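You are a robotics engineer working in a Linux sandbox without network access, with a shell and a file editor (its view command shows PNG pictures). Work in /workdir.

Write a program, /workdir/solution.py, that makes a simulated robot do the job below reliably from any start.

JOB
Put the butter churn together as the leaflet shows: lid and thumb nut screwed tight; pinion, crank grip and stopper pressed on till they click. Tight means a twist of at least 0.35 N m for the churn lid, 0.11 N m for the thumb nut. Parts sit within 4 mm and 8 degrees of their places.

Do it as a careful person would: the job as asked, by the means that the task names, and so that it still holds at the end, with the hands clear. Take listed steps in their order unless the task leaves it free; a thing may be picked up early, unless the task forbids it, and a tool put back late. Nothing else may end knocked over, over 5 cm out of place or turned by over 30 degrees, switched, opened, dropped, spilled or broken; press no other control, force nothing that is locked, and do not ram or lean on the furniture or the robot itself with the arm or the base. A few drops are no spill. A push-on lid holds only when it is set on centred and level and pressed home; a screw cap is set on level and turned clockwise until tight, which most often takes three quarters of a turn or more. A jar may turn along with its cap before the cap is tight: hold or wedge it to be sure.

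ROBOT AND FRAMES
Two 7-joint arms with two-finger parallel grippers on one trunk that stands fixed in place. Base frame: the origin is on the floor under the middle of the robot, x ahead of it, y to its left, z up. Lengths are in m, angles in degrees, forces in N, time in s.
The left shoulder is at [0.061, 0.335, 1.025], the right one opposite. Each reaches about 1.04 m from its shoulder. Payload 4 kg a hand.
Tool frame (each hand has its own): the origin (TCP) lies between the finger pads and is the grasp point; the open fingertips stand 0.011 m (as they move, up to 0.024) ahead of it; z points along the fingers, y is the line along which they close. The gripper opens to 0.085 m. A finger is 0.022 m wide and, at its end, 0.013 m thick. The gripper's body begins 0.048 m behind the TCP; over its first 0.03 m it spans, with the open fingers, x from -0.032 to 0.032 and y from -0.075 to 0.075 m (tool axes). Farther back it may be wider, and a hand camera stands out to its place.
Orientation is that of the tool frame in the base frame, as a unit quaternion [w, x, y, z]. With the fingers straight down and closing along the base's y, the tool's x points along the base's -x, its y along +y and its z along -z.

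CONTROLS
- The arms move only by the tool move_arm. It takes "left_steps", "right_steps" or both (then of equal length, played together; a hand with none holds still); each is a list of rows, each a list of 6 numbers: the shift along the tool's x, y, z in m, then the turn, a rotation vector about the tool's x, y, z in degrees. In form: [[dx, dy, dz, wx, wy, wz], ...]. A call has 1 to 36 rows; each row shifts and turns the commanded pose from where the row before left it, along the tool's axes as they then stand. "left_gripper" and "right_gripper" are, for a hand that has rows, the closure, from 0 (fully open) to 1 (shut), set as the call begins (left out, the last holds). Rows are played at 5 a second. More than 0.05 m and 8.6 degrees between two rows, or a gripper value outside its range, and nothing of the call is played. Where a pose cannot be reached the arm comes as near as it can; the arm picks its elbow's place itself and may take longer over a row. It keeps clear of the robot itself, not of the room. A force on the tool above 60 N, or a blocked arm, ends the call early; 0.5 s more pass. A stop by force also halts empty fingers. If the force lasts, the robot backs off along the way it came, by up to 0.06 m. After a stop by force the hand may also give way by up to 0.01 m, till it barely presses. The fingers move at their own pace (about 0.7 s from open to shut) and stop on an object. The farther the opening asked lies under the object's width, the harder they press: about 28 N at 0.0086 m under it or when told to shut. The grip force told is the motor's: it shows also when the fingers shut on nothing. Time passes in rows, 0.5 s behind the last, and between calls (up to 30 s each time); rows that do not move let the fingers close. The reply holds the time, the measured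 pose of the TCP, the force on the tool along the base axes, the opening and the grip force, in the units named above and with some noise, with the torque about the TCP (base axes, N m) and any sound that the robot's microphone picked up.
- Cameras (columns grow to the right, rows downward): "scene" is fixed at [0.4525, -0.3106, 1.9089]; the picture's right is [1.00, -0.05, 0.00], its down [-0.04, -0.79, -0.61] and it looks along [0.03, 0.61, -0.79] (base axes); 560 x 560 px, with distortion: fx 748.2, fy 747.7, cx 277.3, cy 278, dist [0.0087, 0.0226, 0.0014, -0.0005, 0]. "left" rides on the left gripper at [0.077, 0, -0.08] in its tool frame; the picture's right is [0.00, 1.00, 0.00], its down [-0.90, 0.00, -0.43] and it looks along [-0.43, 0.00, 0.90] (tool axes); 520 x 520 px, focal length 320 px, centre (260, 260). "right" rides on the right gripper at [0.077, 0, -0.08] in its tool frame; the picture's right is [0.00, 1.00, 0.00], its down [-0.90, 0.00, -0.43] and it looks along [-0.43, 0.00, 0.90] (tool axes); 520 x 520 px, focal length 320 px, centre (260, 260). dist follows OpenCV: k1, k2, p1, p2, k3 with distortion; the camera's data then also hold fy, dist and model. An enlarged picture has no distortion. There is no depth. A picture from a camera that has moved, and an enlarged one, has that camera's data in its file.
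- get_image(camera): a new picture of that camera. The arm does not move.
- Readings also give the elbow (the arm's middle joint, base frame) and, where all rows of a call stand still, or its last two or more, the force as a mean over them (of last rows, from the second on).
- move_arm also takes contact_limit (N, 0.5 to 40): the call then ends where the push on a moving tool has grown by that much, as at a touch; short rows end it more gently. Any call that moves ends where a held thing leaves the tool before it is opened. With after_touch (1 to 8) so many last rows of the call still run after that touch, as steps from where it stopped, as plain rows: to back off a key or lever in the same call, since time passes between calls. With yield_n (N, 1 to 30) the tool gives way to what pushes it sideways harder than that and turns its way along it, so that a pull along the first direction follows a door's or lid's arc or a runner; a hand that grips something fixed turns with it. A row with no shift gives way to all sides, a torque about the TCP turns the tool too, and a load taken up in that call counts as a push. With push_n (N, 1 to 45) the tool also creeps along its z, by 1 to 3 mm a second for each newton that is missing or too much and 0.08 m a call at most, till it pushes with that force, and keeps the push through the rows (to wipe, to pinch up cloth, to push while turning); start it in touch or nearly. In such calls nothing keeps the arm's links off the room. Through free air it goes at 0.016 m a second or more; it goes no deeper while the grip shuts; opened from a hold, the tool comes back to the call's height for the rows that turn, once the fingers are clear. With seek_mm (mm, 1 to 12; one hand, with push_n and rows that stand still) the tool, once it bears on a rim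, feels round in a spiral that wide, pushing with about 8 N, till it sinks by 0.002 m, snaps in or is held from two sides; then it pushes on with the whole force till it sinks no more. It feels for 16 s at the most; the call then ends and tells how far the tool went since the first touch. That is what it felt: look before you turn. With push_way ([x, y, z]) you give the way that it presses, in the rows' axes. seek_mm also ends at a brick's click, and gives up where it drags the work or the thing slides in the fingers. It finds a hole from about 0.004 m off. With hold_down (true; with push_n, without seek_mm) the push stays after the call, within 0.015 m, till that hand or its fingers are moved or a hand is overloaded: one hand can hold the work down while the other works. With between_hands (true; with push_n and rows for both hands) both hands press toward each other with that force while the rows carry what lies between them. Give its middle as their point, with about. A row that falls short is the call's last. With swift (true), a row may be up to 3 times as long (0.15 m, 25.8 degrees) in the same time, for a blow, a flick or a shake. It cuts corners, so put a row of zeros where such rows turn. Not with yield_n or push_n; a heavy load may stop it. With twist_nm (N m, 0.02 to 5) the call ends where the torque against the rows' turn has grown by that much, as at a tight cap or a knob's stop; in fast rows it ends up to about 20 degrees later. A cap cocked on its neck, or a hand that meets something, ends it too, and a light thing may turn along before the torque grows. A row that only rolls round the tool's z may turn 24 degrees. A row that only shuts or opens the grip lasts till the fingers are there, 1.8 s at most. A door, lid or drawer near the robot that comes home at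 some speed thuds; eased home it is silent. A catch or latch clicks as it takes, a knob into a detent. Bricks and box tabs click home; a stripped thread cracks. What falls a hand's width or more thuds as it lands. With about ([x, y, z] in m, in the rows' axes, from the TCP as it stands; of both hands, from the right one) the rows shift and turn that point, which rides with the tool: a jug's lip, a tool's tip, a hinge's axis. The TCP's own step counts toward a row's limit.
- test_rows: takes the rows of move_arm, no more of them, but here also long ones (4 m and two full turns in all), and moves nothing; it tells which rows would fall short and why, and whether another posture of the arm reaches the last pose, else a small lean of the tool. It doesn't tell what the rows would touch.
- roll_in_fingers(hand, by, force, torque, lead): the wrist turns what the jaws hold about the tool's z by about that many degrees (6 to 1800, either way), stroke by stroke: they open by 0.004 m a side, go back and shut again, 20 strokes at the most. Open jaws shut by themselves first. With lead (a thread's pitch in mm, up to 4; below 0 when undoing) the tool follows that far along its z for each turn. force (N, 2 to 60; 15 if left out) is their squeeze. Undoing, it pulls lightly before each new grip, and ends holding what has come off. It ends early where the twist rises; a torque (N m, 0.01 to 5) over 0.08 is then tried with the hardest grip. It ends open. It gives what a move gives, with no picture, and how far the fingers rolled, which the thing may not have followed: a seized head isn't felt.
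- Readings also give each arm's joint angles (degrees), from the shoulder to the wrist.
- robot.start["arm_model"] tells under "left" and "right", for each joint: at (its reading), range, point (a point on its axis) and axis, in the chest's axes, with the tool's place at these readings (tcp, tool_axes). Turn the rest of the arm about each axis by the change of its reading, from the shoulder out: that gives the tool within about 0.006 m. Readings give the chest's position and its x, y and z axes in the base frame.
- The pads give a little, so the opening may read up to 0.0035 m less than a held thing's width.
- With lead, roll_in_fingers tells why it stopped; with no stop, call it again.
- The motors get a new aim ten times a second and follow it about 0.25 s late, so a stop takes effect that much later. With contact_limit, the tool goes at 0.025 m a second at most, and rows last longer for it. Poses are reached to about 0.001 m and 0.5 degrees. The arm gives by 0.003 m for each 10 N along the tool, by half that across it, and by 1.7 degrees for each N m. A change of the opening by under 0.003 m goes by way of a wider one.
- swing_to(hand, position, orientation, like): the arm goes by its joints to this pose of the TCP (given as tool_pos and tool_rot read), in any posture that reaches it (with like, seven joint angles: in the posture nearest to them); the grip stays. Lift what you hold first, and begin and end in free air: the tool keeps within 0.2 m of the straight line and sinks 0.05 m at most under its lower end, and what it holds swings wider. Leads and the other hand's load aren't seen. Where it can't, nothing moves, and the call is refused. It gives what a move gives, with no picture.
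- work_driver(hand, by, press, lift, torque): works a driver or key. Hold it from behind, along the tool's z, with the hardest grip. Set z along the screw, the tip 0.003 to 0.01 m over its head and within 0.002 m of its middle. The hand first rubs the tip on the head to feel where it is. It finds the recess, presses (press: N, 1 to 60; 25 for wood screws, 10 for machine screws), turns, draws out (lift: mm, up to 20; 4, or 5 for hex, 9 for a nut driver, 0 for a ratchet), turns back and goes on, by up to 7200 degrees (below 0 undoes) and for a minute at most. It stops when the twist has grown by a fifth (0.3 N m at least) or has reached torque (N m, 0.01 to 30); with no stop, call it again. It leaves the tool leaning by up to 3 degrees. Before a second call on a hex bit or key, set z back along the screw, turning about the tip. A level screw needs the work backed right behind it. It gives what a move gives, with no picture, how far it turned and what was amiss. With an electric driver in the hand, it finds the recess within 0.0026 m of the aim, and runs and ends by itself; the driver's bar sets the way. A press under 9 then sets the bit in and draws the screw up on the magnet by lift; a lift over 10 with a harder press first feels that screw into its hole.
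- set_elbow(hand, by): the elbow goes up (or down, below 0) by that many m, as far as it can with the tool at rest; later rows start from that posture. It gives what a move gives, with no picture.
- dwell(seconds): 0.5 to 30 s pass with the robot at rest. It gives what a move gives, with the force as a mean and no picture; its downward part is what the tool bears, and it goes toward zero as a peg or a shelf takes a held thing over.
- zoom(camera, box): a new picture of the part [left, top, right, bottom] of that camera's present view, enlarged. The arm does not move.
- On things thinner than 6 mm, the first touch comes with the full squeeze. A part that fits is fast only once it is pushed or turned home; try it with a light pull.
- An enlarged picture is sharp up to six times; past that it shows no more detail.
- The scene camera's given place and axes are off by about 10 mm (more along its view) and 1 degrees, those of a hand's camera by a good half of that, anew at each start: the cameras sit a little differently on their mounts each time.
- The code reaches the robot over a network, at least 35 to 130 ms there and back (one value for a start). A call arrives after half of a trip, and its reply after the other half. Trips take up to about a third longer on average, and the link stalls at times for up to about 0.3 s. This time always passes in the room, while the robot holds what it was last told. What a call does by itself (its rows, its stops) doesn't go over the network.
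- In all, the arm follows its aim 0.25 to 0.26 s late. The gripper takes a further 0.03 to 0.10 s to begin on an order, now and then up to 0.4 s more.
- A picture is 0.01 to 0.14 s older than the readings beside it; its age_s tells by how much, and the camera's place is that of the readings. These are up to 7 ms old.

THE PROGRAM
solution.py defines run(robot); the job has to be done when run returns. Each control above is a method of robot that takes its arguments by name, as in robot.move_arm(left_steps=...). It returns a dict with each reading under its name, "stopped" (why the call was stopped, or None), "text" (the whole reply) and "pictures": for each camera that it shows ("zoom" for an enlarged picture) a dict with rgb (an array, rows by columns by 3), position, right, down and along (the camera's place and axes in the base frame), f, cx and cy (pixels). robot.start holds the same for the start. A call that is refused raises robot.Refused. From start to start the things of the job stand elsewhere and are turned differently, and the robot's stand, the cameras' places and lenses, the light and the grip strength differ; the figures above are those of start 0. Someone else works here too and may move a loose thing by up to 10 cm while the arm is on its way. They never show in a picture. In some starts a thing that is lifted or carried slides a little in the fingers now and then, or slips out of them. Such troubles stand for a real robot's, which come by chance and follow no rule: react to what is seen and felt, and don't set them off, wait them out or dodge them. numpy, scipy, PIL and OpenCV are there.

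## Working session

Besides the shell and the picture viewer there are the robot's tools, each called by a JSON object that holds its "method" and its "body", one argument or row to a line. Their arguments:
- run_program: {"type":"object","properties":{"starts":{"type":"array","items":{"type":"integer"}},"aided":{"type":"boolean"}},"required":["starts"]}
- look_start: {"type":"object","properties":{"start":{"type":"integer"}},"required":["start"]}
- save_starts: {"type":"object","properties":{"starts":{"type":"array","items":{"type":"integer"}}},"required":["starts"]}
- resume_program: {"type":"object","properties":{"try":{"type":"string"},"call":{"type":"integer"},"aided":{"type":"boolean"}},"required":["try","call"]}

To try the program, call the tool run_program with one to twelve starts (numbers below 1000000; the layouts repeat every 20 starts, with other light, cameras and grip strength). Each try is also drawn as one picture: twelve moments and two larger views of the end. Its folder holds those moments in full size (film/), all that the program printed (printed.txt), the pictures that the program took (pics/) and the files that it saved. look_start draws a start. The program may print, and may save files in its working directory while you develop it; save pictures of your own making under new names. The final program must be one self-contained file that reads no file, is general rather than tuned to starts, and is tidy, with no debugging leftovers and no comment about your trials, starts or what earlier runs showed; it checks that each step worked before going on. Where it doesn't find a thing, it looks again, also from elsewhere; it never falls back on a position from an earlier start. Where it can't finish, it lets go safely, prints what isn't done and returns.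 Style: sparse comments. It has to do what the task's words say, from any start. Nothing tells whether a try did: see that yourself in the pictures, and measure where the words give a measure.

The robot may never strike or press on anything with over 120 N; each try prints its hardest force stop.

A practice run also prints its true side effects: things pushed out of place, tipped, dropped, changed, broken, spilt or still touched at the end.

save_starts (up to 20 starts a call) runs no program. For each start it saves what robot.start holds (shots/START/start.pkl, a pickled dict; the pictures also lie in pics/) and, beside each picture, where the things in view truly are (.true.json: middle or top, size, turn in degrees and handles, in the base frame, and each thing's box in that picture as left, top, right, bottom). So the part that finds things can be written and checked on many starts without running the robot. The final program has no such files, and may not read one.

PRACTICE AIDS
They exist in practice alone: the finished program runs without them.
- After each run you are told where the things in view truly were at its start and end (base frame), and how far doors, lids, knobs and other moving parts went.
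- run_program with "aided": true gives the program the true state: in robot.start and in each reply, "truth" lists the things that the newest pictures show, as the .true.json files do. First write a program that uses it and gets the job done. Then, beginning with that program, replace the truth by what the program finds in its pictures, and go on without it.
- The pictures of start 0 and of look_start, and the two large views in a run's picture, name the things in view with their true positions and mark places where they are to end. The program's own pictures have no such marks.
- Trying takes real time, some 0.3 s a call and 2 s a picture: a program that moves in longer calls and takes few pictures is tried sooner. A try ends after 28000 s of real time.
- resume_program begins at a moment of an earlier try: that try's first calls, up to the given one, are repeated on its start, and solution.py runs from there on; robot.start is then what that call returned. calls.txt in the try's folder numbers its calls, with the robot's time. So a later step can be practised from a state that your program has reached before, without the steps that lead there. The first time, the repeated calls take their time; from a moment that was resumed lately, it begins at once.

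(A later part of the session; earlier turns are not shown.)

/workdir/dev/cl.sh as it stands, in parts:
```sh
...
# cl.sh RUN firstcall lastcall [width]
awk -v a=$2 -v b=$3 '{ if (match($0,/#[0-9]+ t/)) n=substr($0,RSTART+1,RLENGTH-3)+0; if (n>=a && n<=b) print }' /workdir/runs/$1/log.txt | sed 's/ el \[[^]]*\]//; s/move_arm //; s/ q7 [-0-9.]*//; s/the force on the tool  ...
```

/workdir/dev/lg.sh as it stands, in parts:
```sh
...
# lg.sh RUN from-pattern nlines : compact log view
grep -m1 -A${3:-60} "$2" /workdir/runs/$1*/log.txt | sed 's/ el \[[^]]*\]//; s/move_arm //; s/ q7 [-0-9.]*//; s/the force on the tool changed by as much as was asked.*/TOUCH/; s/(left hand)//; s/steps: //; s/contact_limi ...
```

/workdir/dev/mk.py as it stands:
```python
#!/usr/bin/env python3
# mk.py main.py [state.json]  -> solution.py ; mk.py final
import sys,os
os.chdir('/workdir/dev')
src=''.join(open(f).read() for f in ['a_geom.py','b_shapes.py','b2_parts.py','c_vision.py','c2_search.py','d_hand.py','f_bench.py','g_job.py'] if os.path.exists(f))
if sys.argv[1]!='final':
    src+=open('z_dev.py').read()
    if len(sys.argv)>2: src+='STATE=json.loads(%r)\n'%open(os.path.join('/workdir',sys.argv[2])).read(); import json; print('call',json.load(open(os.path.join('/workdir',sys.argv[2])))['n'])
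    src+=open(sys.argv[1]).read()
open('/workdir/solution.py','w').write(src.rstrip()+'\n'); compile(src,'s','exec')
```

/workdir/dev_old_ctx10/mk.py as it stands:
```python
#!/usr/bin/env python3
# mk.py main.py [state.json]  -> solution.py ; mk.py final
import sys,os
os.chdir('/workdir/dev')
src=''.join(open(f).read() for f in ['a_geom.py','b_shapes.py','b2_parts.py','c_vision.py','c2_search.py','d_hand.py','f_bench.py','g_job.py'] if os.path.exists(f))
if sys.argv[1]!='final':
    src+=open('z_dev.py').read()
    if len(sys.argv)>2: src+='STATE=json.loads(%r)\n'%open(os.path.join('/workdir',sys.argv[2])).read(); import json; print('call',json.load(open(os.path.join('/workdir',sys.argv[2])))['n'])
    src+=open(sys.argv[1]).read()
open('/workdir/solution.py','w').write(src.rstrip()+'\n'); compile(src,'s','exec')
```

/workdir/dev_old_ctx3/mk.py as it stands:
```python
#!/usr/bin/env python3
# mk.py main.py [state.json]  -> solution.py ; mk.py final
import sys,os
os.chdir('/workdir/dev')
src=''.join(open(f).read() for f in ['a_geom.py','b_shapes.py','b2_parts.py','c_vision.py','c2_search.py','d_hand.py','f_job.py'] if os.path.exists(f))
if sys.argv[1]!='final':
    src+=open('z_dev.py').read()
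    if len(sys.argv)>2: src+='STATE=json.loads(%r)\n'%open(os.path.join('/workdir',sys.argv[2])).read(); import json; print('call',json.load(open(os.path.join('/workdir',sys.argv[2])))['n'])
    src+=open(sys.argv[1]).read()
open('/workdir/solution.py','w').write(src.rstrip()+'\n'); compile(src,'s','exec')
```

```bash
cd /workdir && rm -rf runs/074*/pics; for s in 237 201; do awk '/^> fasten nut/,/> find_lid/' runs/074_start$s/log.txt | sed 's/ move_arm//; s/ el \[[^]]*\]//; s/{hand: left, //' | cut -c1-210;  done; grep "TRUTH churn jar" runs/074_start237/log.txt | awk '{print $7}' | tr '\n' ' '; grep "TRUTH churn jar" runs/074_start201/log.txt | awk '{print $7}' | tr '\n' ' '
```

```text
> fasten nut
 #273 t455.0 roll_in_fingers by: 1800, force: 20, torque: 0.07, lead: 1.25} (619.9,465.3,968.5 yaw 18.8 tilt 0.6) F [-0.7, 0.1, -0.2] Tz 0.0 w 0.0407 q7 159.3 fingers rolled: 1030.0 strokes: 6
 #274 t514.6 roll_in_fingers by: 820.0, force: 20, torque: 0.07, lead: 1.25} (617.8,464.4,966.5 yaw 19.0 tilt 0.5) F [-0.3, 0.5, 0.0] Tz -0.02 w 0.0407 q7 159.1 fingers rolled: 720.0 strokes: 5
 #275 t535.3 roll_in_fingers by: 100.0, force: 20, torque: 0.07, lead: 1.25} (617.5,463.7,966.2 yaw 39.2 tilt 0.6) F [-0.5, -0.5, -0.1] Tz 0.03 w 0.0407 q7 140.9 fingers rolled: 100.0 strokes: 2
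 KEYS ['stopped', 'text', 't', 'chest position', 'chest axes', 'fingers rolled', 'strokes', 'truth', 'pictures']
 TRUTH churn jar [0.58, 0.514, 0.802] -53.0 tilt 0 [0.74, 0.865]
 TRUTH thumb nut [0.618, 0.464, 0.942] -5.0 tilt 0 [0.931, 0.953]
 #277 t541.5 {steps: 28} (617.4,463.9,966.7 yaw -137.6 tilt 1.0) F [-0.3, 0.5, 0.6] Tz -0.01 w 0.0407 q7 -23.3
 #278 t542.5 {steps: 1, gripper: 1.0} (617.3,464.0,966.6 yaw -136.9 tilt 1.0) F [0.2, 0.5, 0.3] Tz 0.04 w 0.027 q7 -23.7
 #279 t543.9 {steps: 4, push_n: 12.0} (617.3,464.0,966.5 yaw -138.8 tilt 1.0) F [-2.5, -0.7, 13.3] Tz -0.02 w 0.027 q7 -22.1
 #280 t545.6 {steps: 6, push_n: 12.0} (617.3,463.9,966.5 yaw -143.2 tilt 0.7) F [0.4, 0.3, 11.1] Tz 0.02 w 0.027 q7 -18.4
 #281 t547.4 {steps: 6, push_n: 12.0} (617.3,464.0,966.5 yaw -147.6 tilt 0.6) F [-0.6, 0.4, 10.3] Tz -0.01 w 0.027 q7 -14.3
 #282 t549.1 {steps: 6, push_n: 12.0} (617.2,464.0,966.4 yaw -152.1 tilt 0.3) F [-0.4, 0.1, 12.0] Tz 0.0 w 0.027 q7 -10.3
 #283 t550.9 {steps: 6, push_n: 12.0} (617.3,464.0,966.4 yaw -156.6 tilt 0.3) F [-1.0, 0.1, 12.9] Tz -0.01 w 0.027 q7 -6.4
 #284 t552.6 {steps: 6, push_n: 12.0} (617.3,464.0,966.3 yaw -161.4 tilt 0.3) F [-1.2, 0.2, 12.6] Tz -0.01 w 0.027 q7 -2.1
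 #285 t554.4 {steps: 6, push_n: 12.0} (617.1,464.1,966.4 yaw -165.6 tilt 0.3) F [2.4, -1.8, 11.4] Tz 0.06 w 0.027 q7 1.7
 #286 t556.2 {steps: 6, push_n: 12.0} (617.2,464.2,966.3 yaw -170.2 tilt 0.3) F [-0.6, -0.1, 12.0] Tz 0.0 w 0.027 q7 5.9
 #287 t557.9 {steps: 6, push_n: 12.0} (617.2,464.2,966.3 yaw -174.8 tilt 0.3) F [-0.2, -0.8, 12.5] Tz 0.03 w 0.027 q7 10.1
 #288 t559.7 {steps: 6, push_n: 12.0} (617.1,464.2,966.2 yaw -178.7 tilt 0.3) F [1.7, -0.7, 11.2] Tz 0.02 w 0.027 q7 13.5
 #289 t561.5 {steps: 6, push_n: 12.0} (617.3,464.3,966.0 yaw 176.4 tilt 0.3) F [-1.7, 0.9, 12.2] Tz 0.04 w 0.027 q7 17.7
 #290 t563.2 {steps: 6, push_n: 12.0} (617.2,464.2,966.0 yaw 172.1 tilt 0.3) F [0.8, 1.5, 12.6] Tz 0.01 w 0.027 q7 21.7
 #291 t565.0 {steps: 6, push_n: 12.0} (617.4,464.3,965.9 yaw 167.6 tilt 0.4) F [-1.3, -0.5, 12.0] Tz 0.08 w 0.027 q7 25.8
 #292 t566.4 {steps: 4, push_n: 12.0} (617.2,464.3,965.9 yaw 165.9 tilt 0.3) F [0.8, 1.0, 12.8] Tz 0.05 w 0.027 q7 27.3
 #293 t567.7 {steps: 4, push_n: 12.0} (617.4,464.4,965.9 yaw 164.3 tilt 0.2) F [-0.9, -0.3, 12.7] Tz 0.1 w 0.027 q7 28.7
 #294 t569.1 {steps: 4, push_n: 12.0} (617.3,464.4,965.9 yaw 162.9 tilt 0.4) F [0.6, 0.4, 12.7] Tz 0.11 w 0.027 q7 30.0
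 #295 t570.4 {steps: 4, push_n: 12.0} (617.5,464.4,965.8 yaw 161.6 tilt 0.4) F [-0.9, -0.9, 11.9] Tz 0.08 w 0.027 q7 31.2
 #296 t571.8 {steps: 4, push_n: 12.0} (617.4,464.4,965.8 yaw 160.3 tilt 0.4) F [0.6, 1.1, 11.4] Tz 0.12 w 0.027 q7 32.4
 #297 t573.2 {steps: 4, push_n: 12.0} (617.4,464.4,965.8 yaw 158.8 tilt 0.3) F [-1.5, 0.6, 12.7] Tz 0.1 w 0.027 q7 33.7
 #298 t574.5 {steps: 4, push_n: 12.0} (617.3,464.4,965.8 yaw 156.9 tilt 0.3) F [1.9, -0.4, 11.1] Tz 0.12 w 0.027 q7 35.4
 #299 t575.9 {steps: 4, push_n: 12.0} (617.5,464.4,965.8 yaw 155.6 tilt 0.5) F [-0.1, -0.6, 12.0] Tz 0.1 w 0.027 q7 36.6
 #300 t577.2 {steps: 4, push_n: 12.0} (617.4,464.4,965.8 yaw 154.2 tilt 0.5) F [0.5, 1.3, 11.9] Tz 0.13 w 0.027 q7 37.9
 #301 t578.6 {steps: 4, push_n: 12.0} (617.5,464.5,965.8 yaw 152.8 tilt 0.6) F [-1.8, -0.6, 12.9] Tz 0.2 w 0.027 q7 39.2
 #302 t580.0 {steps: 4, push_n: 12.0} (617.4,464.5,965.8 yaw 151.0 tilt 0.5) F [0.3, -0.6, 12.1] Tz 0.17 w 0.027 q7 40.7
 #303 t581.5 {steps: 5, push_n: 1.0} (617.1,464.2,965.9 yaw 150.8 tilt 0.7) F [1.8, 0.7, 1.9] Tz 0.0 w 0.027 q7 41.0
 #304 t582.5 {steps: 1, gripper: 0.541} (615.7,464.5,964.7 yaw 150.8 tilt 1.2) F [0.0, 0.5, 0.6] Tz -0.03 w 0.0395 q7 41.0
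 > find_lid
> fasten nut
 #210 t401.3 roll_in_fingers by: 1800, force: 20, torque: 0.07, lead: 1.25} (569.3,475.6,970.0 yaw 24.4 tilt 0.6) F [0.3, -0.5, 0.0] Tz 0.02 w 0.0413 q7 153.8 fingers rolled: 1030.0 strokes: 6
 #211 t472.1 roll_in_fingers by: 820.0, force: 20, torque: 0.07, lead: 1.25} (570.8,474.6,968.1 yaw 104.6 tilt 0.2) F [0.1, -0.9, 0.3] Tz -0.01 w 0.0413 q7 83.6 fingers rolled: 820.0 strokes: 6
 KEYS ['stopped', 'text', 't', 'chest position', 'chest axes', 'fingers rolled', 'strokes', 'truth', 'pictures']
 TRUTH churn jar [0.517, 0.507, 0.802] -32.0 tilt 0 [0.74, 0.865]
 TRUTH thumb nut [0.571, 0.475, 0.942] 15.0 tilt 0 [0.931, 0.953]
 #213 t476.9 {steps: 20} (570.4,474.2,967.7 yaw -134.8 tilt 0.4) F [-0.1, -0.1, 0.8] Tz 0.01 w 0.0413 q7 -23.7
 #214 t478.1 {steps: 1, gripper: 1.0} (570.4,474.2,968.7 yaw -134.8 tilt 0.6) F [-0.9, -0.5, -0.9] Tz 0.01 w 0.0278 q7 -23.7
 #215 t479.6 {steps: 4, push_n: 12.0} (570.4,474.2,968.7 yaw -135.8 tilt 0.3) F [-3.1, -0.7, 12.0] Tz 0.08 w 0.0278 q7 -22.8
 #216 t481.1 {steps: 4, push_n: 12.0} (570.3,474.1,968.7 yaw -137.5 tilt 0.1) F [-1.2, -0.2, 12.9] Tz 0.06 w 0.0278 q7 -21.3
 #217 t482.5 {steps: 4, push_n: 12.0} (570.4,474.1,968.7 yaw -138.9 tilt 0.0) F [-1.8, -0.5, 11.4] Tz 0.01 w 0.0278 q7 -20.2
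 #218 t484.4 {steps: 6, push_n: 12.0} (570.2,474.1,968.6 yaw -143.6 tilt 0.3) F [0.4, 1.2, 11.8] Tz 0.02 w 0.0278 q7 -16.1
 #219 t486.2 {steps: 6, push_n: 12.0} (570.2,474.3,968.6 yaw -148.2 tilt 0.2) F [-1.2, -1.2, 12.1] Tz -0.01 w 0.0278 q7 -11.9
 #220 t488.0 {steps: 6, push_n: 12.0} (570.1,474.2,968.6 yaw -152.6 tilt 0.4) F [0.5, 0.0, 13.1] Tz 0.04 w 0.0278 q7 -8.0
 #221 t489.9 {steps: 6, push_n: 12.0} (570.0,474.2,968.6 yaw -156.9 tilt 0.3) F [-0.2, 1.2, 12.6] Tz 0.0 w 0.0278 q7 -4.2
 #222 t491.7 {steps: 6, push_n: 12.0} (569.9,474.3,968.6 yaw -161.5 tilt 0.5) F [0.2, -1.1, 13.5] Tz 0.05 w 0.0278 q7 0.0
 #223 t493.6 {steps: 6, push_n: 12.0} (570.0,474.4,968.5 yaw -166.2 tilt 0.5) F [0.7, 0.3, 11.7] Tz 0.04 w 0.0278 q7 4.1
 #224 t495.4 {steps: 6, push_n: 12.0} (569.9,474.4,968.5 yaw -170.5 tilt 0.3) F [-0.3, 1.5, 10.8] Tz 0.01 w 0.0278 q7 8.1
 #225 t497.2 {steps: 6, push_n: 12.0} (570.0,474.6,968.5 yaw -175.0 tilt 0.5) F [-0.5, 0.0, 11.1] Tz 0.0 w 0.0278 q7 12.1
 #226 t499.1 {steps: 6, push_n: 12.0} (569.9,474.6,968.5 yaw -179.5 tilt 0.5) F [-0.1, -0.1, 12.3] Tz 0.02 w 0.0278 q7 16.3
 #227 t500.9 {steps: 6, push_n: 12.0} (570.0,474.7,968.5 yaw 176.1 tilt 0.5) F [-0.5, -0.5, 10.8] Tz 0.07 w 0.0278 q7 20.2
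 #228 t502.3 {steps: 4, push_n: 12.0} (569.9,474.7,968.5 yaw 174.3 tilt 0.5) F [0.4, 1.0, 13.2] Tz 0.02 w 0.0278 q7 21.8
 #229 t503.8 {steps: 4, push_n: 12.0} (569.9,474.7,968.5 yaw 173.0 tilt 0.6) F [-0.1, 2.4, 13.0] Tz 0.02 w 0.0278 q7 22.9
 #230 t505.6 {steps: 6, push_n: 12.0} (570.1,474.7,968.1 yaw 168.6 tilt 0.5) F [-1.4, -0.8, 13.1] Tz 0.01 w 0.0278 q7 27.0
 #231 t507.4 {steps: 6, push_n: 12.0} (570.0,474.7,968.1 yaw 163.9 tilt 0.6) F [0.5, 0.4, 13.4] Tz 0.05 w 0.0278 q7 31.2
 #232 t509.3 {steps: 6, push_n: 12.0} (570.0,474.8,968.1 yaw 159.7 tilt 0.6) F [0.7, 0.7, 12.1] Tz 0.09 w 0.0278 q7 34.9
 #233 t510.7 {steps: 4, push_n: 12.0} (570.1,474.8,968.1 yaw 158.1 tilt 0.5) F [-1.7, -0.7, 11.0] Tz 0.06 w 0.0278 q7 36.4
 #234 t512.2 {steps: 4, push_n: 12.0} (570.0,474.8,968.1 yaw 156.7 tilt 0.6) F [1.1, -0.2, 12.7] Tz 0.13 w 0.0278 q7 37.7
 #235 t513.6 {steps: 4, push_n: 12.0} (570.0,474.7,968.1 yaw 155.4 tilt 0.6) F [1.2, -0.3, 13.0] Tz 0.12 w 0.0278 q7 38.8
 #236 t515.0 {steps: 4, push_n: 12.0} (570.1,474.8,968.1 yaw 153.8 tilt 0.5) F [-2.0, 0.7, 11.4] Tz 0.12 w 0.0278 q7 40.2
 #237 t516.5 {steps: 4, push_n: 12.0} (570.1,474.8,968.1 yaw 152.2 tilt 0.5) F [0.9, -0.4, 13.3] Tz 0.14 w 0.0278 q7 41.6
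 #238 t517.9 {steps: 4, push_n: 12.0} (570.1,474.8,968.1 yaw 150.7 tilt 0.5) F [-0.3, -0.5, 12.9] Tz 0.17 w 0.0278 q7 43.0
 #239 t519.4 {steps: 4, push_n: 12.0} (570.0,474.8,968.1 yaw 149.1 tilt 0.6) F [0.4, 0.8, 12.9] Tz 0.17 w 0.0278 q7 44.5
 #240 t520.8 {steps: 4, push_n: 12.0} (570.1,474.8,968.1 yaw 147.8 tilt 0.5) F [1.4, 0.5, 11.5] Tz 0.16 w 0.0278 q7 45.6
 #241 t522.5 {steps: 5, push_n: 1.0} (570.0,474.8,968.1 yaw 147.6 tilt 0.4) F [3.4, -1.3, 0.5] Tz 0.02 w 0.0278 q7 45.7
 #242 t523.5 {steps: 1, gripper: 0.532} (568.6,475.3,967.2 yaw 147.6 tilt 0.7) F [-0.4, -0.1, -0.6] Tz 0.06 w 0.0398 q7 45.9
 > find_lid
-51.0 -52.0 -52.0 -52.0 -52.0 -52.0 -53.0 -54.0 -54.0 -54.0 -27.0 -27.0 -27.0 -27.0 -27.0 -27.0 -32.0 -32.0 -32.0 -32.0 
```

```bash
cd /workdir && python3 dev/mk.py final && awk 'length>120' solution.py | wc -l && cp solution.py dev/final_075.py && diff dev/final_073.py solution.py
```

```text
0
304a305
> NUT_RUN = 1850  # degrees that the nut runs freely on its thread
923,924c924,929
<         """Run a nut down between the fingers; whether it came to a stop."""
<         stopped = self.note(self.robot.roll_in_fingers(hand=self.side, by=angle, force=20, torque=torque, lead=pitch))
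---
>         """Run a nut down between the fingers, by that angle or until it comes to a stop."""
>         for _ in range(5):
>             if angle < 6 or self.note(self.robot.roll_in_fingers(hand=self.side, by=min(angle, 1800), force=20,
>                                                                  torque=torque, lead=pitch)):
>                 break
>             angle -= self.reply["fingers rolled"]
926d930
<         return bool(stopped)
1676,1677c1680,1681
<         while len(twists) < 30 and sum(twists[-3:]) / 3 < NUT_TWIST:
<             twists.append(self.strain(12, 1.5, hand.aim.p))
---
>         while len(twists) < 45 and wrist_turn(hand.aim) > -275 and sum(twists[-3:]) / 3 < NUT_TWIST:
>             twists.append(self.strain(12, 1.5 if max(twists[-2:], default=1) > 0.06 else 4.5, hand.aim.p))
1681,1682c1685,1688
<         hand, seat = self.hand, self.seat("nut")
<         tight = any(hand.roll(1800, 0.07, NUT_PITCH) for _ in range(4)) and self.tighten_nut()
---
>         """Rolling does not press the jar down, so it ends before the nut bears."""
>         seat = self.seat("nut")
>         self.hand.roll(NUT_RUN, 0.07, NUT_PITCH)
>         tight = self.tighten_nut()
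```

{"method": "run_program", "body": {
  "starts": [242,243,244,245,246,247,248]
}}

```text
start 242: the program ran to its end; ended at 672 s after 310 calls; force stops 0; side effects: none; picture: runs/075_start242/film.png
truly, at the start (base frame, m): churn jar middle [0.533, 0.497, 0.802], turned -62.0 degrees; churn dasher middle [0.475, 0.668, 0.829], turned 35.0 degrees; shaft bush middle [0.375, 0.423, 0.75], turned 69.0 degrees; drive gear middle [0.305, 0.639, 0.752], turned 49.0 degrees; churn crank middle [0.527, 0.314, 0.756], turned -18.0 degrees; churn lid middle [0.735, 0.368, 0.782], turned -18.0 degrees; pinion gear middle [0.352, 0.524, 0.75], turned 44.0 degrees; thumb nut middle [0.601, 0.357, 0.751], turned 57.0 degrees; crank grip middle [0.585, 0.256, 0.762], turned 69.0 degrees; stopper middle [0.275, 0.698, 0.754], turned 52.0 degrees
truly, at the end (base frame, m): churn jar middle [0.538, 0.498, 0.802], turned -70.0 degrees; churn dasher middle [0.547, 0.473, 0.828], turned -2.0 degrees; shaft bush middle [0.547, 0.473, 0.883], turned 28.0 degrees; drive gear middle [0.558, 0.44, 0.906], turned -7.0 degrees; churn crank middle [0.568, 0.41, 0.934], turned -72.0 degrees; churn lid middle [0.547, 0.473, 0.896], turned -71.0 degrees; pinion gear middle [0.547, 0.473, 0.904], turned -5.0 degrees; thumb nut middle [0.558, 0.439, 0.942], turned 137.0 degrees; crank grip middle [0.578, 0.381, 0.951], turned 90.0 degrees; stopper middle [0.536, 0.506, 0.885], turned -37.0 degrees
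The churn is put together.

start 243: the program ran to its end; ended at 608 s after 282 calls; force stops 0; side effects: none; picture: runs/075_start243/film.png
truly, at the start (base frame, m): churn jar middle [0.5, 0.498, 0.802], turned -43.0 degrees; churn dasher middle [0.504, 0.675, 0.829], turned 28.0 degrees; shaft bush middle [0.323, 0.487, 0.75], turned 31.0 degrees; drive gear middle [0.276, 0.625, 0.752], turned 40.0 degrees; churn crank middle [0.583, 0.3, 0.756], turned -61.0 degrees; churn lid middle [0.716, 0.381, 0.782], turned -35.0 degrees; pinion gear middle [0.402, 0.657, 0.75], turned 23.0 degrees; thumb nut middle [0.517, 0.287, 0.751], turned 30.0 degrees; crank grip middle [0.617, 0.214, 0.762], turned 52.0 degrees; stopper middle [0.472, 0.752, 0.754], turned 75.0 degrees; dasher block middle [0.504, 0.675, 0.754], turned 28.0 degrees
truly, at the end (base frame, m): churn jar middle [0.5, 0.497, 0.802], turned -48.0 degrees; churn dasher middle [0.518, 0.477, 0.828], turned 1.0 degrees; shaft bush middle [0.518, 0.477, 0.883], turned 8.0 degrees; drive gear middle [0.54, 0.449, 0.906], turned -5.0 degrees; churn crank middle [0.558, 0.424, 0.934], turned -53.0 degrees; churn lid middle [0.518, 0.477, 0.896], turned -52.0 degrees; pinion gear middle [0.518, 0.477, 0.904], turned -12.0 degrees; thumb nut middle [0.54, 0.449, 0.942], turned -75.0 degrees; crank grip middle [0.577, 0.4, 0.951], turned 68.0 degrees; stopper middle [0.497, 0.504, 0.885], turned 14.0 degrees
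The churn is put together.

start 244: the program ran to its end; ended at 714 s after 341 calls; force stops 0; side effects: none; picture: runs/075_start244/film.png
truly, at the start (base frame, m): churn jar middle [0.562, 0.542, 0.802], turned -17.0 degrees; churn dasher middle [0.425, 0.644, 0.829], turned 74.0 degrees; shaft bush middle [0.358, 0.429, 0.75], turned 74.0 degrees; drive gear middle [0.299, 0.68, 0.752], turned 55.0 degrees; churn crank middle [0.561, 0.274, 0.756], turned 3.0 degrees; churn lid middle [0.681, 0.406, 0.782], turned -34.0 degrees; pinion gear middle [0.429, 0.482, 0.75], turned 82.0 degrees; thumb nut middle [0.734, 0.306, 0.751], turned 8.0 degrees; crank grip middle [0.66, 0.157, 0.762], turned 79.0 degrees; stopper middle [0.327, 0.612, 0.754], turned 32.0 degrees; dasher block middle [0.425, 0.644, 0.754], turned 74.0 degrees
truly, at the end (base frame, m): churn jar middle [0.565, 0.544, 0.802], turned -21.0 degrees; churn dasher middle [0.59, 0.535, 0.828], turned 48.0 degrees; shaft bush middle [0.59, 0.534, 0.883], turned 78.0 degrees; drive gear middle [0.623, 0.523, 0.906], turned 14.0 degrees; churn crank middle [0.653, 0.514, 0.934], turned -18.0 degrees; churn lid middle [0.59, 0.534, 0.896], turned -18.0 degrees; pinion gear middle [0.59, 0.535, 0.904], turned 96.0 degrees; thumb nut middle [0.624, 0.523, 0.942], turned -99.0 degrees; crank grip middle [0.682, 0.505, 0.951], turned 120.0 degrees; stopper middle [0.557, 0.545, 0.885], turned 5.0 degrees; dasher block middle [0.425, 0.644, 0.754], turned 74.0 degrees
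The churn is put together.

start 245: the program ran to its end; ended at 668 s after 350 calls; force stops 0; side effects: none; picture: runs/075_start245/film.png
truly, at the start (base frame, m): churn jar middle [0.577, 0.522, 0.802], turned -26.0 degrees; churn dasher middle [0.409, 0.611, 0.829], turned 72.0 degrees; shaft bush middle [0.459, 0.426, 0.75], turned 28.0 degrees; drive gear middle [0.305, 0.648, 0.752], turned 33.0 degrees; churn crank middle [0.539, 0.301, 0.756], turned -50.0 degrees; churn lid middle [0.683, 0.368, 0.782], turned -27.0 degrees; pinion gear middle [0.349, 0.521, 0.75], turned 49.0 degrees; thumb nut middle [0.61, 0.241, 0.751], turned 29.0 degrees; crank grip middle [0.82, 0.335, 0.762], turned 49.0 degrees; stopper middle [0.328, 0.719, 0.754], turned 75.0 degrees; dasher block middle [0.409, 0.611, 0.754], turned 72.0 degrees; churn leaflet middle [0.697, 0.76, 0.873], turned -47.0 degrees
truly, at the end (base frame, m): churn jar middle [0.578, 0.525, 0.802], turned -27.0 degrees; churn dasher middle [0.602, 0.512, 0.828], turned 52.0 degrees; shaft bush middle [0.602, 0.512, 0.883], turned 31.0 degrees; drive gear middle [0.633, 0.496, 0.906], turned -26.0 degrees; churn crank middle [0.66, 0.481, 0.934], turned -29.0 degrees; churn lid middle [0.601, 0.512, 0.896], turned -27.0 degrees; pinion gear middle [0.602, 0.512, 0.904], turned 19.0 degrees; thumb nut middle [0.633, 0.496, 0.942], turned -71.0 degrees; crank grip middle [0.687, 0.466, 0.951], turned 52.0 degrees; stopper middle [0.571, 0.528, 0.885], turned 28.0 degrees; dasher block middle [0.409, 0.611, 0.754], turned 72.0 degrees
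The churn is put together.

start 246: the program ran to its end; ended at 1203 s after 452 calls; force stops 0; side effects: none; picture: runs/075_start246/film.png
truly, at the start (base frame, m): churn jar middle [0.5, 0.509, 0.802], turned -45.0 degrees; churn dasher middle [0.527, 0.688, 0.829], turned 25.0 degrees; shaft bush middle [0.421, 0.4, 0.75], turned 36.0 degrees; drive gear middle [0.394, 0.639, 0.752], turned 78.0 degrees; churn crank middle [0.58, 0.294, 0.756], turned -39.0 degrees; churn lid middle [0.708, 0.418, 0.782], turned -22.0 degrees; pinion gear middle [0.326, 0.54, 0.75], turned 72.0 degrees; thumb nut middle [0.527, 0.251, 0.751], turned 47.0 degrees; crank grip middle [0.785, 0.32, 0.762], turned 28.0 degrees; stopper middle [0.337, 0.677, 0.754], turned 66.0 degrees; dasher block middle [0.527, 0.688, 0.754], turned 25.0 degrees
truly, at the end (base frame, m): churn jar middle [0.5, 0.509, 0.802], turned -45.0 degrees; churn dasher middle [0.511, 0.479, 0.822], turned -44.0 degrees; shaft bush middle [0.421, 0.4, 0.75], turned 36.0 degrees; drive gear middle [0.394, 0.639, 0.752], turned 78.0 degrees; churn crank middle [0.58, 0.294, 0.756], turned -39.0 degrees; churn lid middle [0.708, 0.418, 0.782], turned -22.0 degrees; pinion gear middle [0.326, 0.54, 0.75], turned 72.0 degrees; thumb nut middle [0.527, 0.251, 0.751], turned 47.0 degrees; crank grip middle [0.785, 0.32, 0.762], turned 28.0 degrees; stopper middle [0.337, 0.677, 0.754], turned 66.0 degrees
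Stopped: it is nowhere to be seen. Not fitted: dasher, lid, bush, pinion, gear, crank, nut, grip, stopper

start 247: the program ran to its end; ended at 617 s after 304 calls; force stops 0; side effects: none; picture: runs/075_start247/film.png
truly, at the start (base frame, m): churn jar middle [0.54, 0.548, 0.802], turned -22.0 degrees; churn dasher middle [0.459, 0.704, 0.829], turned 24.0 degrees; shaft bush middle [0.462, 0.422, 0.75], turned 14.0 degrees; drive gear middle [0.26, 0.608, 0.752], turned 49.0 degrees; churn crank middle [0.549, 0.286, 0.756], turned -43.0 degrees; churn lid middle [0.713, 0.402, 0.782], turned -20.0 degrees; pinion gear middle [0.298, 0.48, 0.75], turned 33.0 degrees; thumb nut middle [0.624, 0.327, 0.751], turned 79.0 degrees; crank grip middle [0.81, 0.301, 0.762], turned 76.0 degrees; stopper middle [0.358, 0.729, 0.754], turned 54.0 degrees; dasher block middle [0.459, 0.704, 0.754], turned 24.0 degrees; churn leaflet middle [0.756, 0.718, 0.873], turned -29.0 degrees
truly, at the end (base frame, m): churn jar middle [0.543, 0.548, 0.802], turned -26.0 degrees; churn dasher middle [0.567, 0.536, 0.828], turned 1.0 degrees; shaft bush middle [0.567, 0.536, 0.883], turned 22.0 degrees; drive gear middle [0.599, 0.52, 0.906], turned 21.0 degrees; churn crank middle [0.626, 0.505, 0.934], turned -29.0 degrees; churn lid middle [0.567, 0.537, 0.896], turned -27.0 degrees; pinion gear middle [0.567, 0.536, 0.904], turned 8.0 degrees; thumb nut middle [0.599, 0.52, 0.942], turned -30.0 degrees; crank grip middle [0.652, 0.49, 0.951], turned 78.0 degrees; stopper middle [0.537, 0.552, 0.885], turned 17.0 degrees
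The churn is put together.

start 248: the program ran to its end; ended at 798 s after 390 calls; force stops 0; side effects: none; picture: runs/075_start248/film.png
truly, at the start (base frame, m): churn jar middle [0.551, 0.511, 0.802], turned -21.0 degrees; churn dasher middle [0.444, 0.679, 0.829], turned 41.0 degrees; shaft bush middle [0.344, 0.449, 0.75], turned 15.0 degrees; drive gear middle [0.309, 0.644, 0.752], turned 23.0 degrees; churn crank middle [0.485, 0.312, 0.756], turned -21.0 degrees; churn lid middle [0.678, 0.367, 0.782], turned 3.0 degrees; pinion gear middle [0.404, 0.586, 0.75], turned 19.0 degrees; thumb nut middle [0.585, 0.275, 0.751], turned 50.0 degrees; crank grip middle [0.783, 0.302, 0.762], turned 41.0 degrees; stopper middle [0.334, 0.731, 0.754], turned 74.0 degrees; dasher block middle [0.444, 0.679, 0.754], turned 41.0 degrees; churn leaflet middle [0.666, 0.752, 0.873], turned -57.0 degrees
truly, at the end (base frame, m): churn jar middle [0.553, 0.51, 0.802], turned -24.0 degrees; churn dasher middle [0.577, 0.499, 0.828], turned 16.0 degrees; shaft bush middle [0.577, 0.499, 0.883], turned -166.0 degrees; drive gear middle [0.61, 0.486, 0.906], turned 3.0 degrees; churn crank middle [0.639, 0.475, 0.934], turned -22.0 degrees; churn lid middle [0.577, 0.499, 0.896], turned -22.0 degrees; pinion gear middle [0.577, 0.499, 0.904], turned -32.0 degrees; thumb nut middle [0.61, 0.486, 0.942], turned -54.0 degrees; crank grip middle [0.667, 0.463, 0.951], turned 46.0 degrees; stopper middle [0.546, 0.512, 0.885], turned 34.0 degrees
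The churn is put together.
```

```bash
cd /workdir; for s in 242 243 244 245 247 248; do rm -rf runs/075_start$s/pics; done; sed -n '38,85p' runs/075_start246/calls.txt | tr '\n' ';'; ls runs/075_start246/pics | grep png | sed -n '15,45p' | tr '\n' ' '; sed -n 1104,1225p solution.py
```

```text
38 54.9 s move_arm;39 54.9 s zoom;40 55.0 s zoom;41 55.1 s zoom;42 58.1 s move_arm;43 58.1 s zoom;44 58.2 s zoom;45 58.3 s zoom;46 62.3 s move_arm;47 62.4 s zoom;48 62.4 s zoom;49 62.5 s zoom;50 71.0 s move_arm;51 71.0 s zoom;52 75.1 s move_arm;53 75.2 s zoom;54 77.3 s move_arm;55 79.9 s move_arm;56 81.1 s move_arm;57 82.7 s move_arm;58 82.7 s zoom;59 88.2 s move_arm;60 90.2 s move_arm;61 91.2 s move_arm;62 91.2 s zoom;63 96.2 s move_arm;64 96.3 s zoom;65 96.4 s zoom;66 103.9 s zoom;67 111.4 s zoom;68 123.6 s move_arm;69 123.7 s zoom;70 123.8 s zoom;71 128.5 s zoom;72 128.6 s zoom;73 133.8 s move_arm;74 133.8 s zoom;75 138.6 s move_arm;76 138.7 s zoom;77 138.8 s zoom;78 138.9 s zoom;79 139.0 s zoom;80 139.1 s zoom;81 139.2 s zoom;82 139.3 s zoom;83 139.3 s zoom;84 139.4 s zoom;85 145.0 s move_arm;018_zoom.png 019_zoom.png 020_zoom.png 021_zoom.png 022_zoom.png 023_zoom.png 025_zoom.png 026_zoom.png 029_zoom.png 030_zoom.png 031_zoom.png 032_zoom.png 033_zoom.png 034_zoom.png 035_zoom.png 038_zoom.png 039_zoom.png 040_zoom.png 042_zoom.png 043_zoom.png 044_zoom.png 047_zoom.png 048_zoom.png 049_zoom.png 051_zoom.png 052_zoom.png 053_zoom.png 056_zoom.png 057_zoom.png 058_zoom.png 061_zoom.png             raise GiveUp("the arm cannot get there")
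        self.chosen = chosen[0]
        return chosen

    # ---- looking

    def things(self, view, but):
        return [(SHAPES[name], view.tool @ self.in_hand if name == self.held else pose)
                for name, pose in self.at.items() if name not in but]

    def picture_of(self, name, pose=None, margin=0.035):
        pose = pose or self.at[name]
        view = self.hand.look(pose(SHAPES[name].middle), 2 * SHAPES[name].reach + margin)
        view.screen(view.screens + self.things(view, [name]))
        return view

    def sight(self, name):
        """Find a loose part afresh from close by."""
        view, shape, pose = self.picture_of(name), SHAPES[name], self.at[name]
        fit = locate(view, shape, [pose], 0.006, (2, 2, 2, 2, 2, 6), 10)
        if pose(shape.skin)[:, 2].min() < self.table + 0.012:
            afresh = identify(view, name, self.middle(name), self.table, name in self.fallen, ON_TABLE)
            if pose.tilt < 30 or fit.score < max(afresh.score - 0.08, GOOD):
                fit = afresh
        if fit.score < GOOD:
            self.mistaken.append((name, self.middle(name)))
            self.forget(name)
            raise Trouble("it is not where it was")
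        self.put(name, fit.pose)

    def scan(self, lookout, names):
        """Whatever may be one of `names` in the view from there, as (likeness, name, pose, view)."""
        with suppress(OutOfReach):
            self.travel(lookout, WIDEST)
        wide = self.hand.look()
        known = self.things(wide, names + self.churn * (names[0] in self.churn) + ["block"] * ("dasher" in names))
        for point, radius in blobs(wide, self.table, known):
            likely = [name for name in names if 0.4 < radius / (LOOKS[name][0] * MM) < 2]
            if not likely:
                continue
            view = self.hand.look(point, 0.1 + 3.5 * radius)
            view.screen(view.screens + known)
            for name in [name for name in likely if shows_hue(view, name)]:
                fit = identify(view, name, point, self.table, name in self.fallen,
                               ON_TABLE if self.first_places else ROUGHLY, 0.9 * radius)
                middle = fit.pose(SHAPES[name].middle)
                doubts = sum(other == name and np.linalg.norm(middle - p) < 0.01 for other, p in self.mistaken)
                yield likeness(view, name, fit) - 0.05 * doubts, name, fit.pose, view

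    def search(self, *names):
        """Look for things from one place after another, until each is surely recognised."""
        lookouts, seen, found = LOOKOUTS, [], {}
        if names[0] in self.last_seen:
            point = self.last_seen[names[0]]
            lookouts = [above(point, self.table + 0.31)] + sorted(LOOKOUTS, key=lambda t: np.linalg.norm(t.p - point))
        for lookout in lookouts:
            unsure = [name for name in names if found.get(name, 0) < SURE]
            if not unsure:
                break
            seen += (entry for entry in self.scan(lookout, unsure) if entry[0] > POOR)
            found = {}
            for name in set(names) - set(self.churn):
                self.at.pop(name, None)
            for score, name, pose, view in sorted(seen, key=lambda entry: -entry[0]):
                middle = pose(SHAPES[name].middle)
                if name not in found and all(np.linalg.norm(middle - self.middle(other)) > 0.015 for other in found):
                    found[name], self.views[name] = score, view
                    self.put(name, pose)
        return [name for name in names if name not in found]

    def survey(self):
        missing = self.search("jar", *ORDER)
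        missing = missing and self.search(*missing)
        if "jar" in missing:
            raise GiveUp("the jar is nowhere to be seen")
        self.calibrate()
        self.first_places = [self.middle(name) for name in self.at]

    def relocate(self, name, view, freedom):
        view.pose = view.told @ self.hand.mount
        guess = resting(name, spin(self.at[name].yaw), self.middle(name), self.table)
        return locate(view, SHAPES[name], [guess], 0.02, freedom, 8)

    def calibrate(self):
        """Find out how the camera sits on the hand, from views of the small parts from several sides."""
        pictures = []
        for tool in CALIBRATION:
            with suppress(OutOfReach):
                self.travel(tool)
            shown = [name for name in ("bush", "gear", "pinion", "nut", "stopper", "crank")
                     if name in self.at and self.hand.shows(self.at[name].p)]
            pictures += [(name, self.picture_of(name)) for name in shown[:3]]
        for freedom in ((8, 8, 12, 0, 0, 6), (3, 3, 2, 0, 0, 6)):
            sights = [(name, self.relocate(name, view, freedom)) for name, view in pictures]
            sights = [(name, fit) for name, fit in sights if fit.score > GOOD]
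            if len(sights) < 4:
                raise Trouble("too little is in view to measure the camera")
            self.hand.mount, self.table = solve_mount(sights, self.hand.mount)
        for name, view in self.views.items():
            self.put(name, self.relocate(name, view, ON_TABLE).pose)

    def check_grip(self):
        """Measure how the held part sits in the fingers; it may have slid, swung or rolled between them."""
        name, shape = self.held, SHAPES[self.held]
        if self.hand.opening < 0.002:
            raise Lost("the fingers are empty")
        view = self.picture_of(name, self.load)
        axes, guess, spun = view.tool.R, view.tool @ self.in_hand, 4 if shape.period else 0
        fit = refine([view], shape, guess, (1.5, 1, 1, 0.7, 2, spun), axes)
        for swing, enough in ((30, self.grip_score - 0.08), (96, GOOD)):
            if fit.score < enough:
                poses = [guess.turned(turn(axes[:, 1], a), view.tool.p) for a in range(-swing, swing + 1, 6)]
                poses += [guess @ Pose(R=spin(a)) for a in range(6, 90, 6) if name == "dasher"]
                starts = [slide(view, shape, pose.shifted(axes[:, 2] * d), 0.012, axes)
                          for pose in poses for d in np.arange(-0.004, 0.02, 0.004)]
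                starts.sort(key=lambda start: -start.score)
                fit = best([fit] + [refine([view], shape, start.pose, (4, 1, 4, 1, 5, spun), axes,
                                           (1.5, 1, 0.8, 0.4, 0.3)) for start in starts[:4]])
        self.grip_score = fit.score
        if fit.score > POOR:
            self.in_hand = view.tool.inv() @ fit.pose
```

```bash
cd /workdir && python3 - <<'EOF'
from PIL import Image
import glob
fs=sorted(glob.glob('runs/075_start246/pics/*png'))
k=[f for f in fs if 57<=int(f.split('/')[-1][:3])<=72][:8]; print([f.split('/')[-1][:3] for f in k])
W=Image.new('RGB',(1440,720))
for i,f in enumerate(k): W.paste(Image.open(f).resize((360,360)),(i%4*360,i//4*360))
W.save('v/a.png')
EOF
sed -n '1446,1462p;1508,1622p' solution.py
```

```text
['057', '058', '061', '063', '070']

    def find_jar(self):
        """What the hand holds may hide the handle, so the jar is taken to have kept its heading."""
        heading = self.at["jar"].R
        self.search("jar")
        self.put("jar", Pose(self.at["jar"].p, heading))

    def find_lid(self):
        """Look down on the churn from one side after another, however it may have been moved or turned."""
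        shape, top = lid_with(self.churn), POOR
        for yaw in (-20, -90, -160):
            self.travel(above(self.at["lid"].p, self.table + 0.32, yaw), WIDEST)
            view = self.hand.look()
            view.screen(view.screens + self.things(view, set(self.at) - {self.held}))
            fit = locate(view, shape, [self.at["lid"]], 0.11, ON_TABLE, 180)
            if fit.score > top:
                top = fit.score
    def sight_on_seat(self, name, swing):
        """The best fit of a part on its seat, fast or still loose; the dasher may lean, the crank droops."""
        seat = self.seat(name)
        if name in self.at:
            seat = seat @ Pose(R=spin(self.at[name].yaw - seat.yaw))
        view = self.picture_of(name, seat, 0.14 if name == "crank" and swing > 30 else 0.035)
        if name == "crank":
            droop = turn((0, 1, 0), 1.5 if "nut" in self.churn else 5)
            guesses, swing = [seat @ Pose(R=spin(a) @ droop) for a in np.arange(-swing, swing + 1, 2)], 0
        elif name == "dasher":
            guesses = leanings(seat, 2.8)
        else:
            heights = (-NUT_TRAVEL, -NUT_TRAVEL / 2) if name == "nut" else (0.003,) if name in PRESSED else ()
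            guesses = [seat.raised(height) for height in (0, *heights)]
        return locate(view, SHAPES[name], guesses, 0.006, (1, 1, 0.7, 0.5, 0.5, 5), swing)

    def sight_crank(self):
        fit = self.sight_on_seat("crank", 10)
        if fit.score < GOOD:
            self.look_over("crank")
            self.at["crank"] = self.sight_on_seat("crank", 180).pose
            raise Trouble("the crank is not where it was")
        self.at["crank"] = fit.pose

    def see_seated(self, name, swing):
        fit = self.sight_on_seat(name, swing)
        self.at[name] = fit.pose
        if name not in PRESSED and not (fit.score > GOOD and self.on_seat(name)):
            self.forget(name)
            raise Trouble("it did not stay on its seat")

    def find(self, name):
        """A part that fell near the churn may have landed on its seat."""
        seat, fit = self.seat(name), Fit(None, 0.0)
        if np.linalg.norm((self.last_seen.get(name, SHOULDER) - seat.p)[:2]) < 0.05:
            self.look_over(name)
            fit = self.sight_on_seat(name, 180)
        if fit.score > 0.75 or self.search(name):
            if fit.score < GOOD:
                self.last_seen[name] = seat.p
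                raise Trouble("it is nowhere to be seen")
            self.at[name] = fit.pose

    # ---- fitting

    def hover(self, place, target):
        """Bring the held part near `place`, but so that it does not hide `target` from the camera."""
        tool = self.tool_for(place.at_height(self.top_of_churn() + 0.025))
        camera = tool @ CAMERA
        ray = camera.R @ [0, -0.47 if self.held == "lid" else -0.33, 1]
        self.travel(within_reach(tool.shifted(target - camera.p - ray * (target - camera.p)[2] / ray[2])))

    def insist_on_grip(self):
        self.check_grip()
        if not self.well_held():
            raise Trouble("it has slid in the fingers")

    def set_on(self, name):
        """Slide the held part onto its seat."""
        *_, yaw, place = self.choose((0, self.tool_for(place), self.hand.opening + 0.012, yaw, place)
                                     for yaw, place in self.places(name))
        host = "lid" if "lid" in self.churn else "jar"
        self.hover(place, self.middle(host))
        self.sight_churn(host, 10 if host == "lid" else 0)
        if name == "grip":
            self.hover(place, self.seat(name).p)
            self.sight_crank()
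        seat = self.seat(name) @ Pose(R=spin(yaw))
        over = seat.shifted(seat.axis * SEATS[name][2] * MM)
        if name == "lid":
            over.p[:2] = self.shaft_tip()[:2]
        self.insist_on_grip()
        self.travel(self.tool_for(over.raised(0.115 if name == "dasher" else 0.035)))
        self.insist_on_grip()
        if name == "bush":
            over.p[:2] = self.shaft_tip()[:2]
        if self.lower(over.raised(0.02 if name == "lid" else 0.008)) or not self.slide_on(seat, over):
            self.hand.go(self.tool_for(self.load.at_height(over.p[2] + 0.025)), speed=0.008)
            self.misses += 1
            raise Trouble("it does not go on")
        self.seated = True

    def slide_on(self, seat, over):
        """Lower the held part from `over`; whether it came to bear on its seat."""
        hand, sought = self.hand, self.held == "bush"
        slack = {"dasher": 0.007, "lid": 0.004}.get(self.held, 0.002)
        for _ in range(6):
            entry = [over.raised(h) for h in (0.003, -0.007) if self.load.p[2] > over.p[2] + h + 0.002 > seat.p[2]]
            self.lower(*entry, seat.raised(-0.002))
            before = self.load.p[2]
            if not self.clicked:
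                hand.press(7)
            height = self.load.p[2]
            if self.clicked or height < seat.p[2] + slack:
                return height > seat.p[2] - max(slack, 0.004)
            if height > before - 0.001:
                if height < over.p[2] - 0.004 or sought:
                    return self.held in PRESSED and height < over.p[2] - 0.004
                hand.press(8, seek_mm=3)
                sought = True
        return False

    def press_home(self):
        for force in (7, 12, 18):
            if not self.clicked:
                self.hand.press(force)
        self.presses += 1
        self.release()

    def regrip_lid(self):
        hand = self.hand
        grasp = hand.pose.turned(spin(180), self.load.p)
        self.release(0.016)
        hand.go(hand.pose.raised(0.085))
        hand.go(*glide(hand.aim, grasp.raised(0.085)))
```

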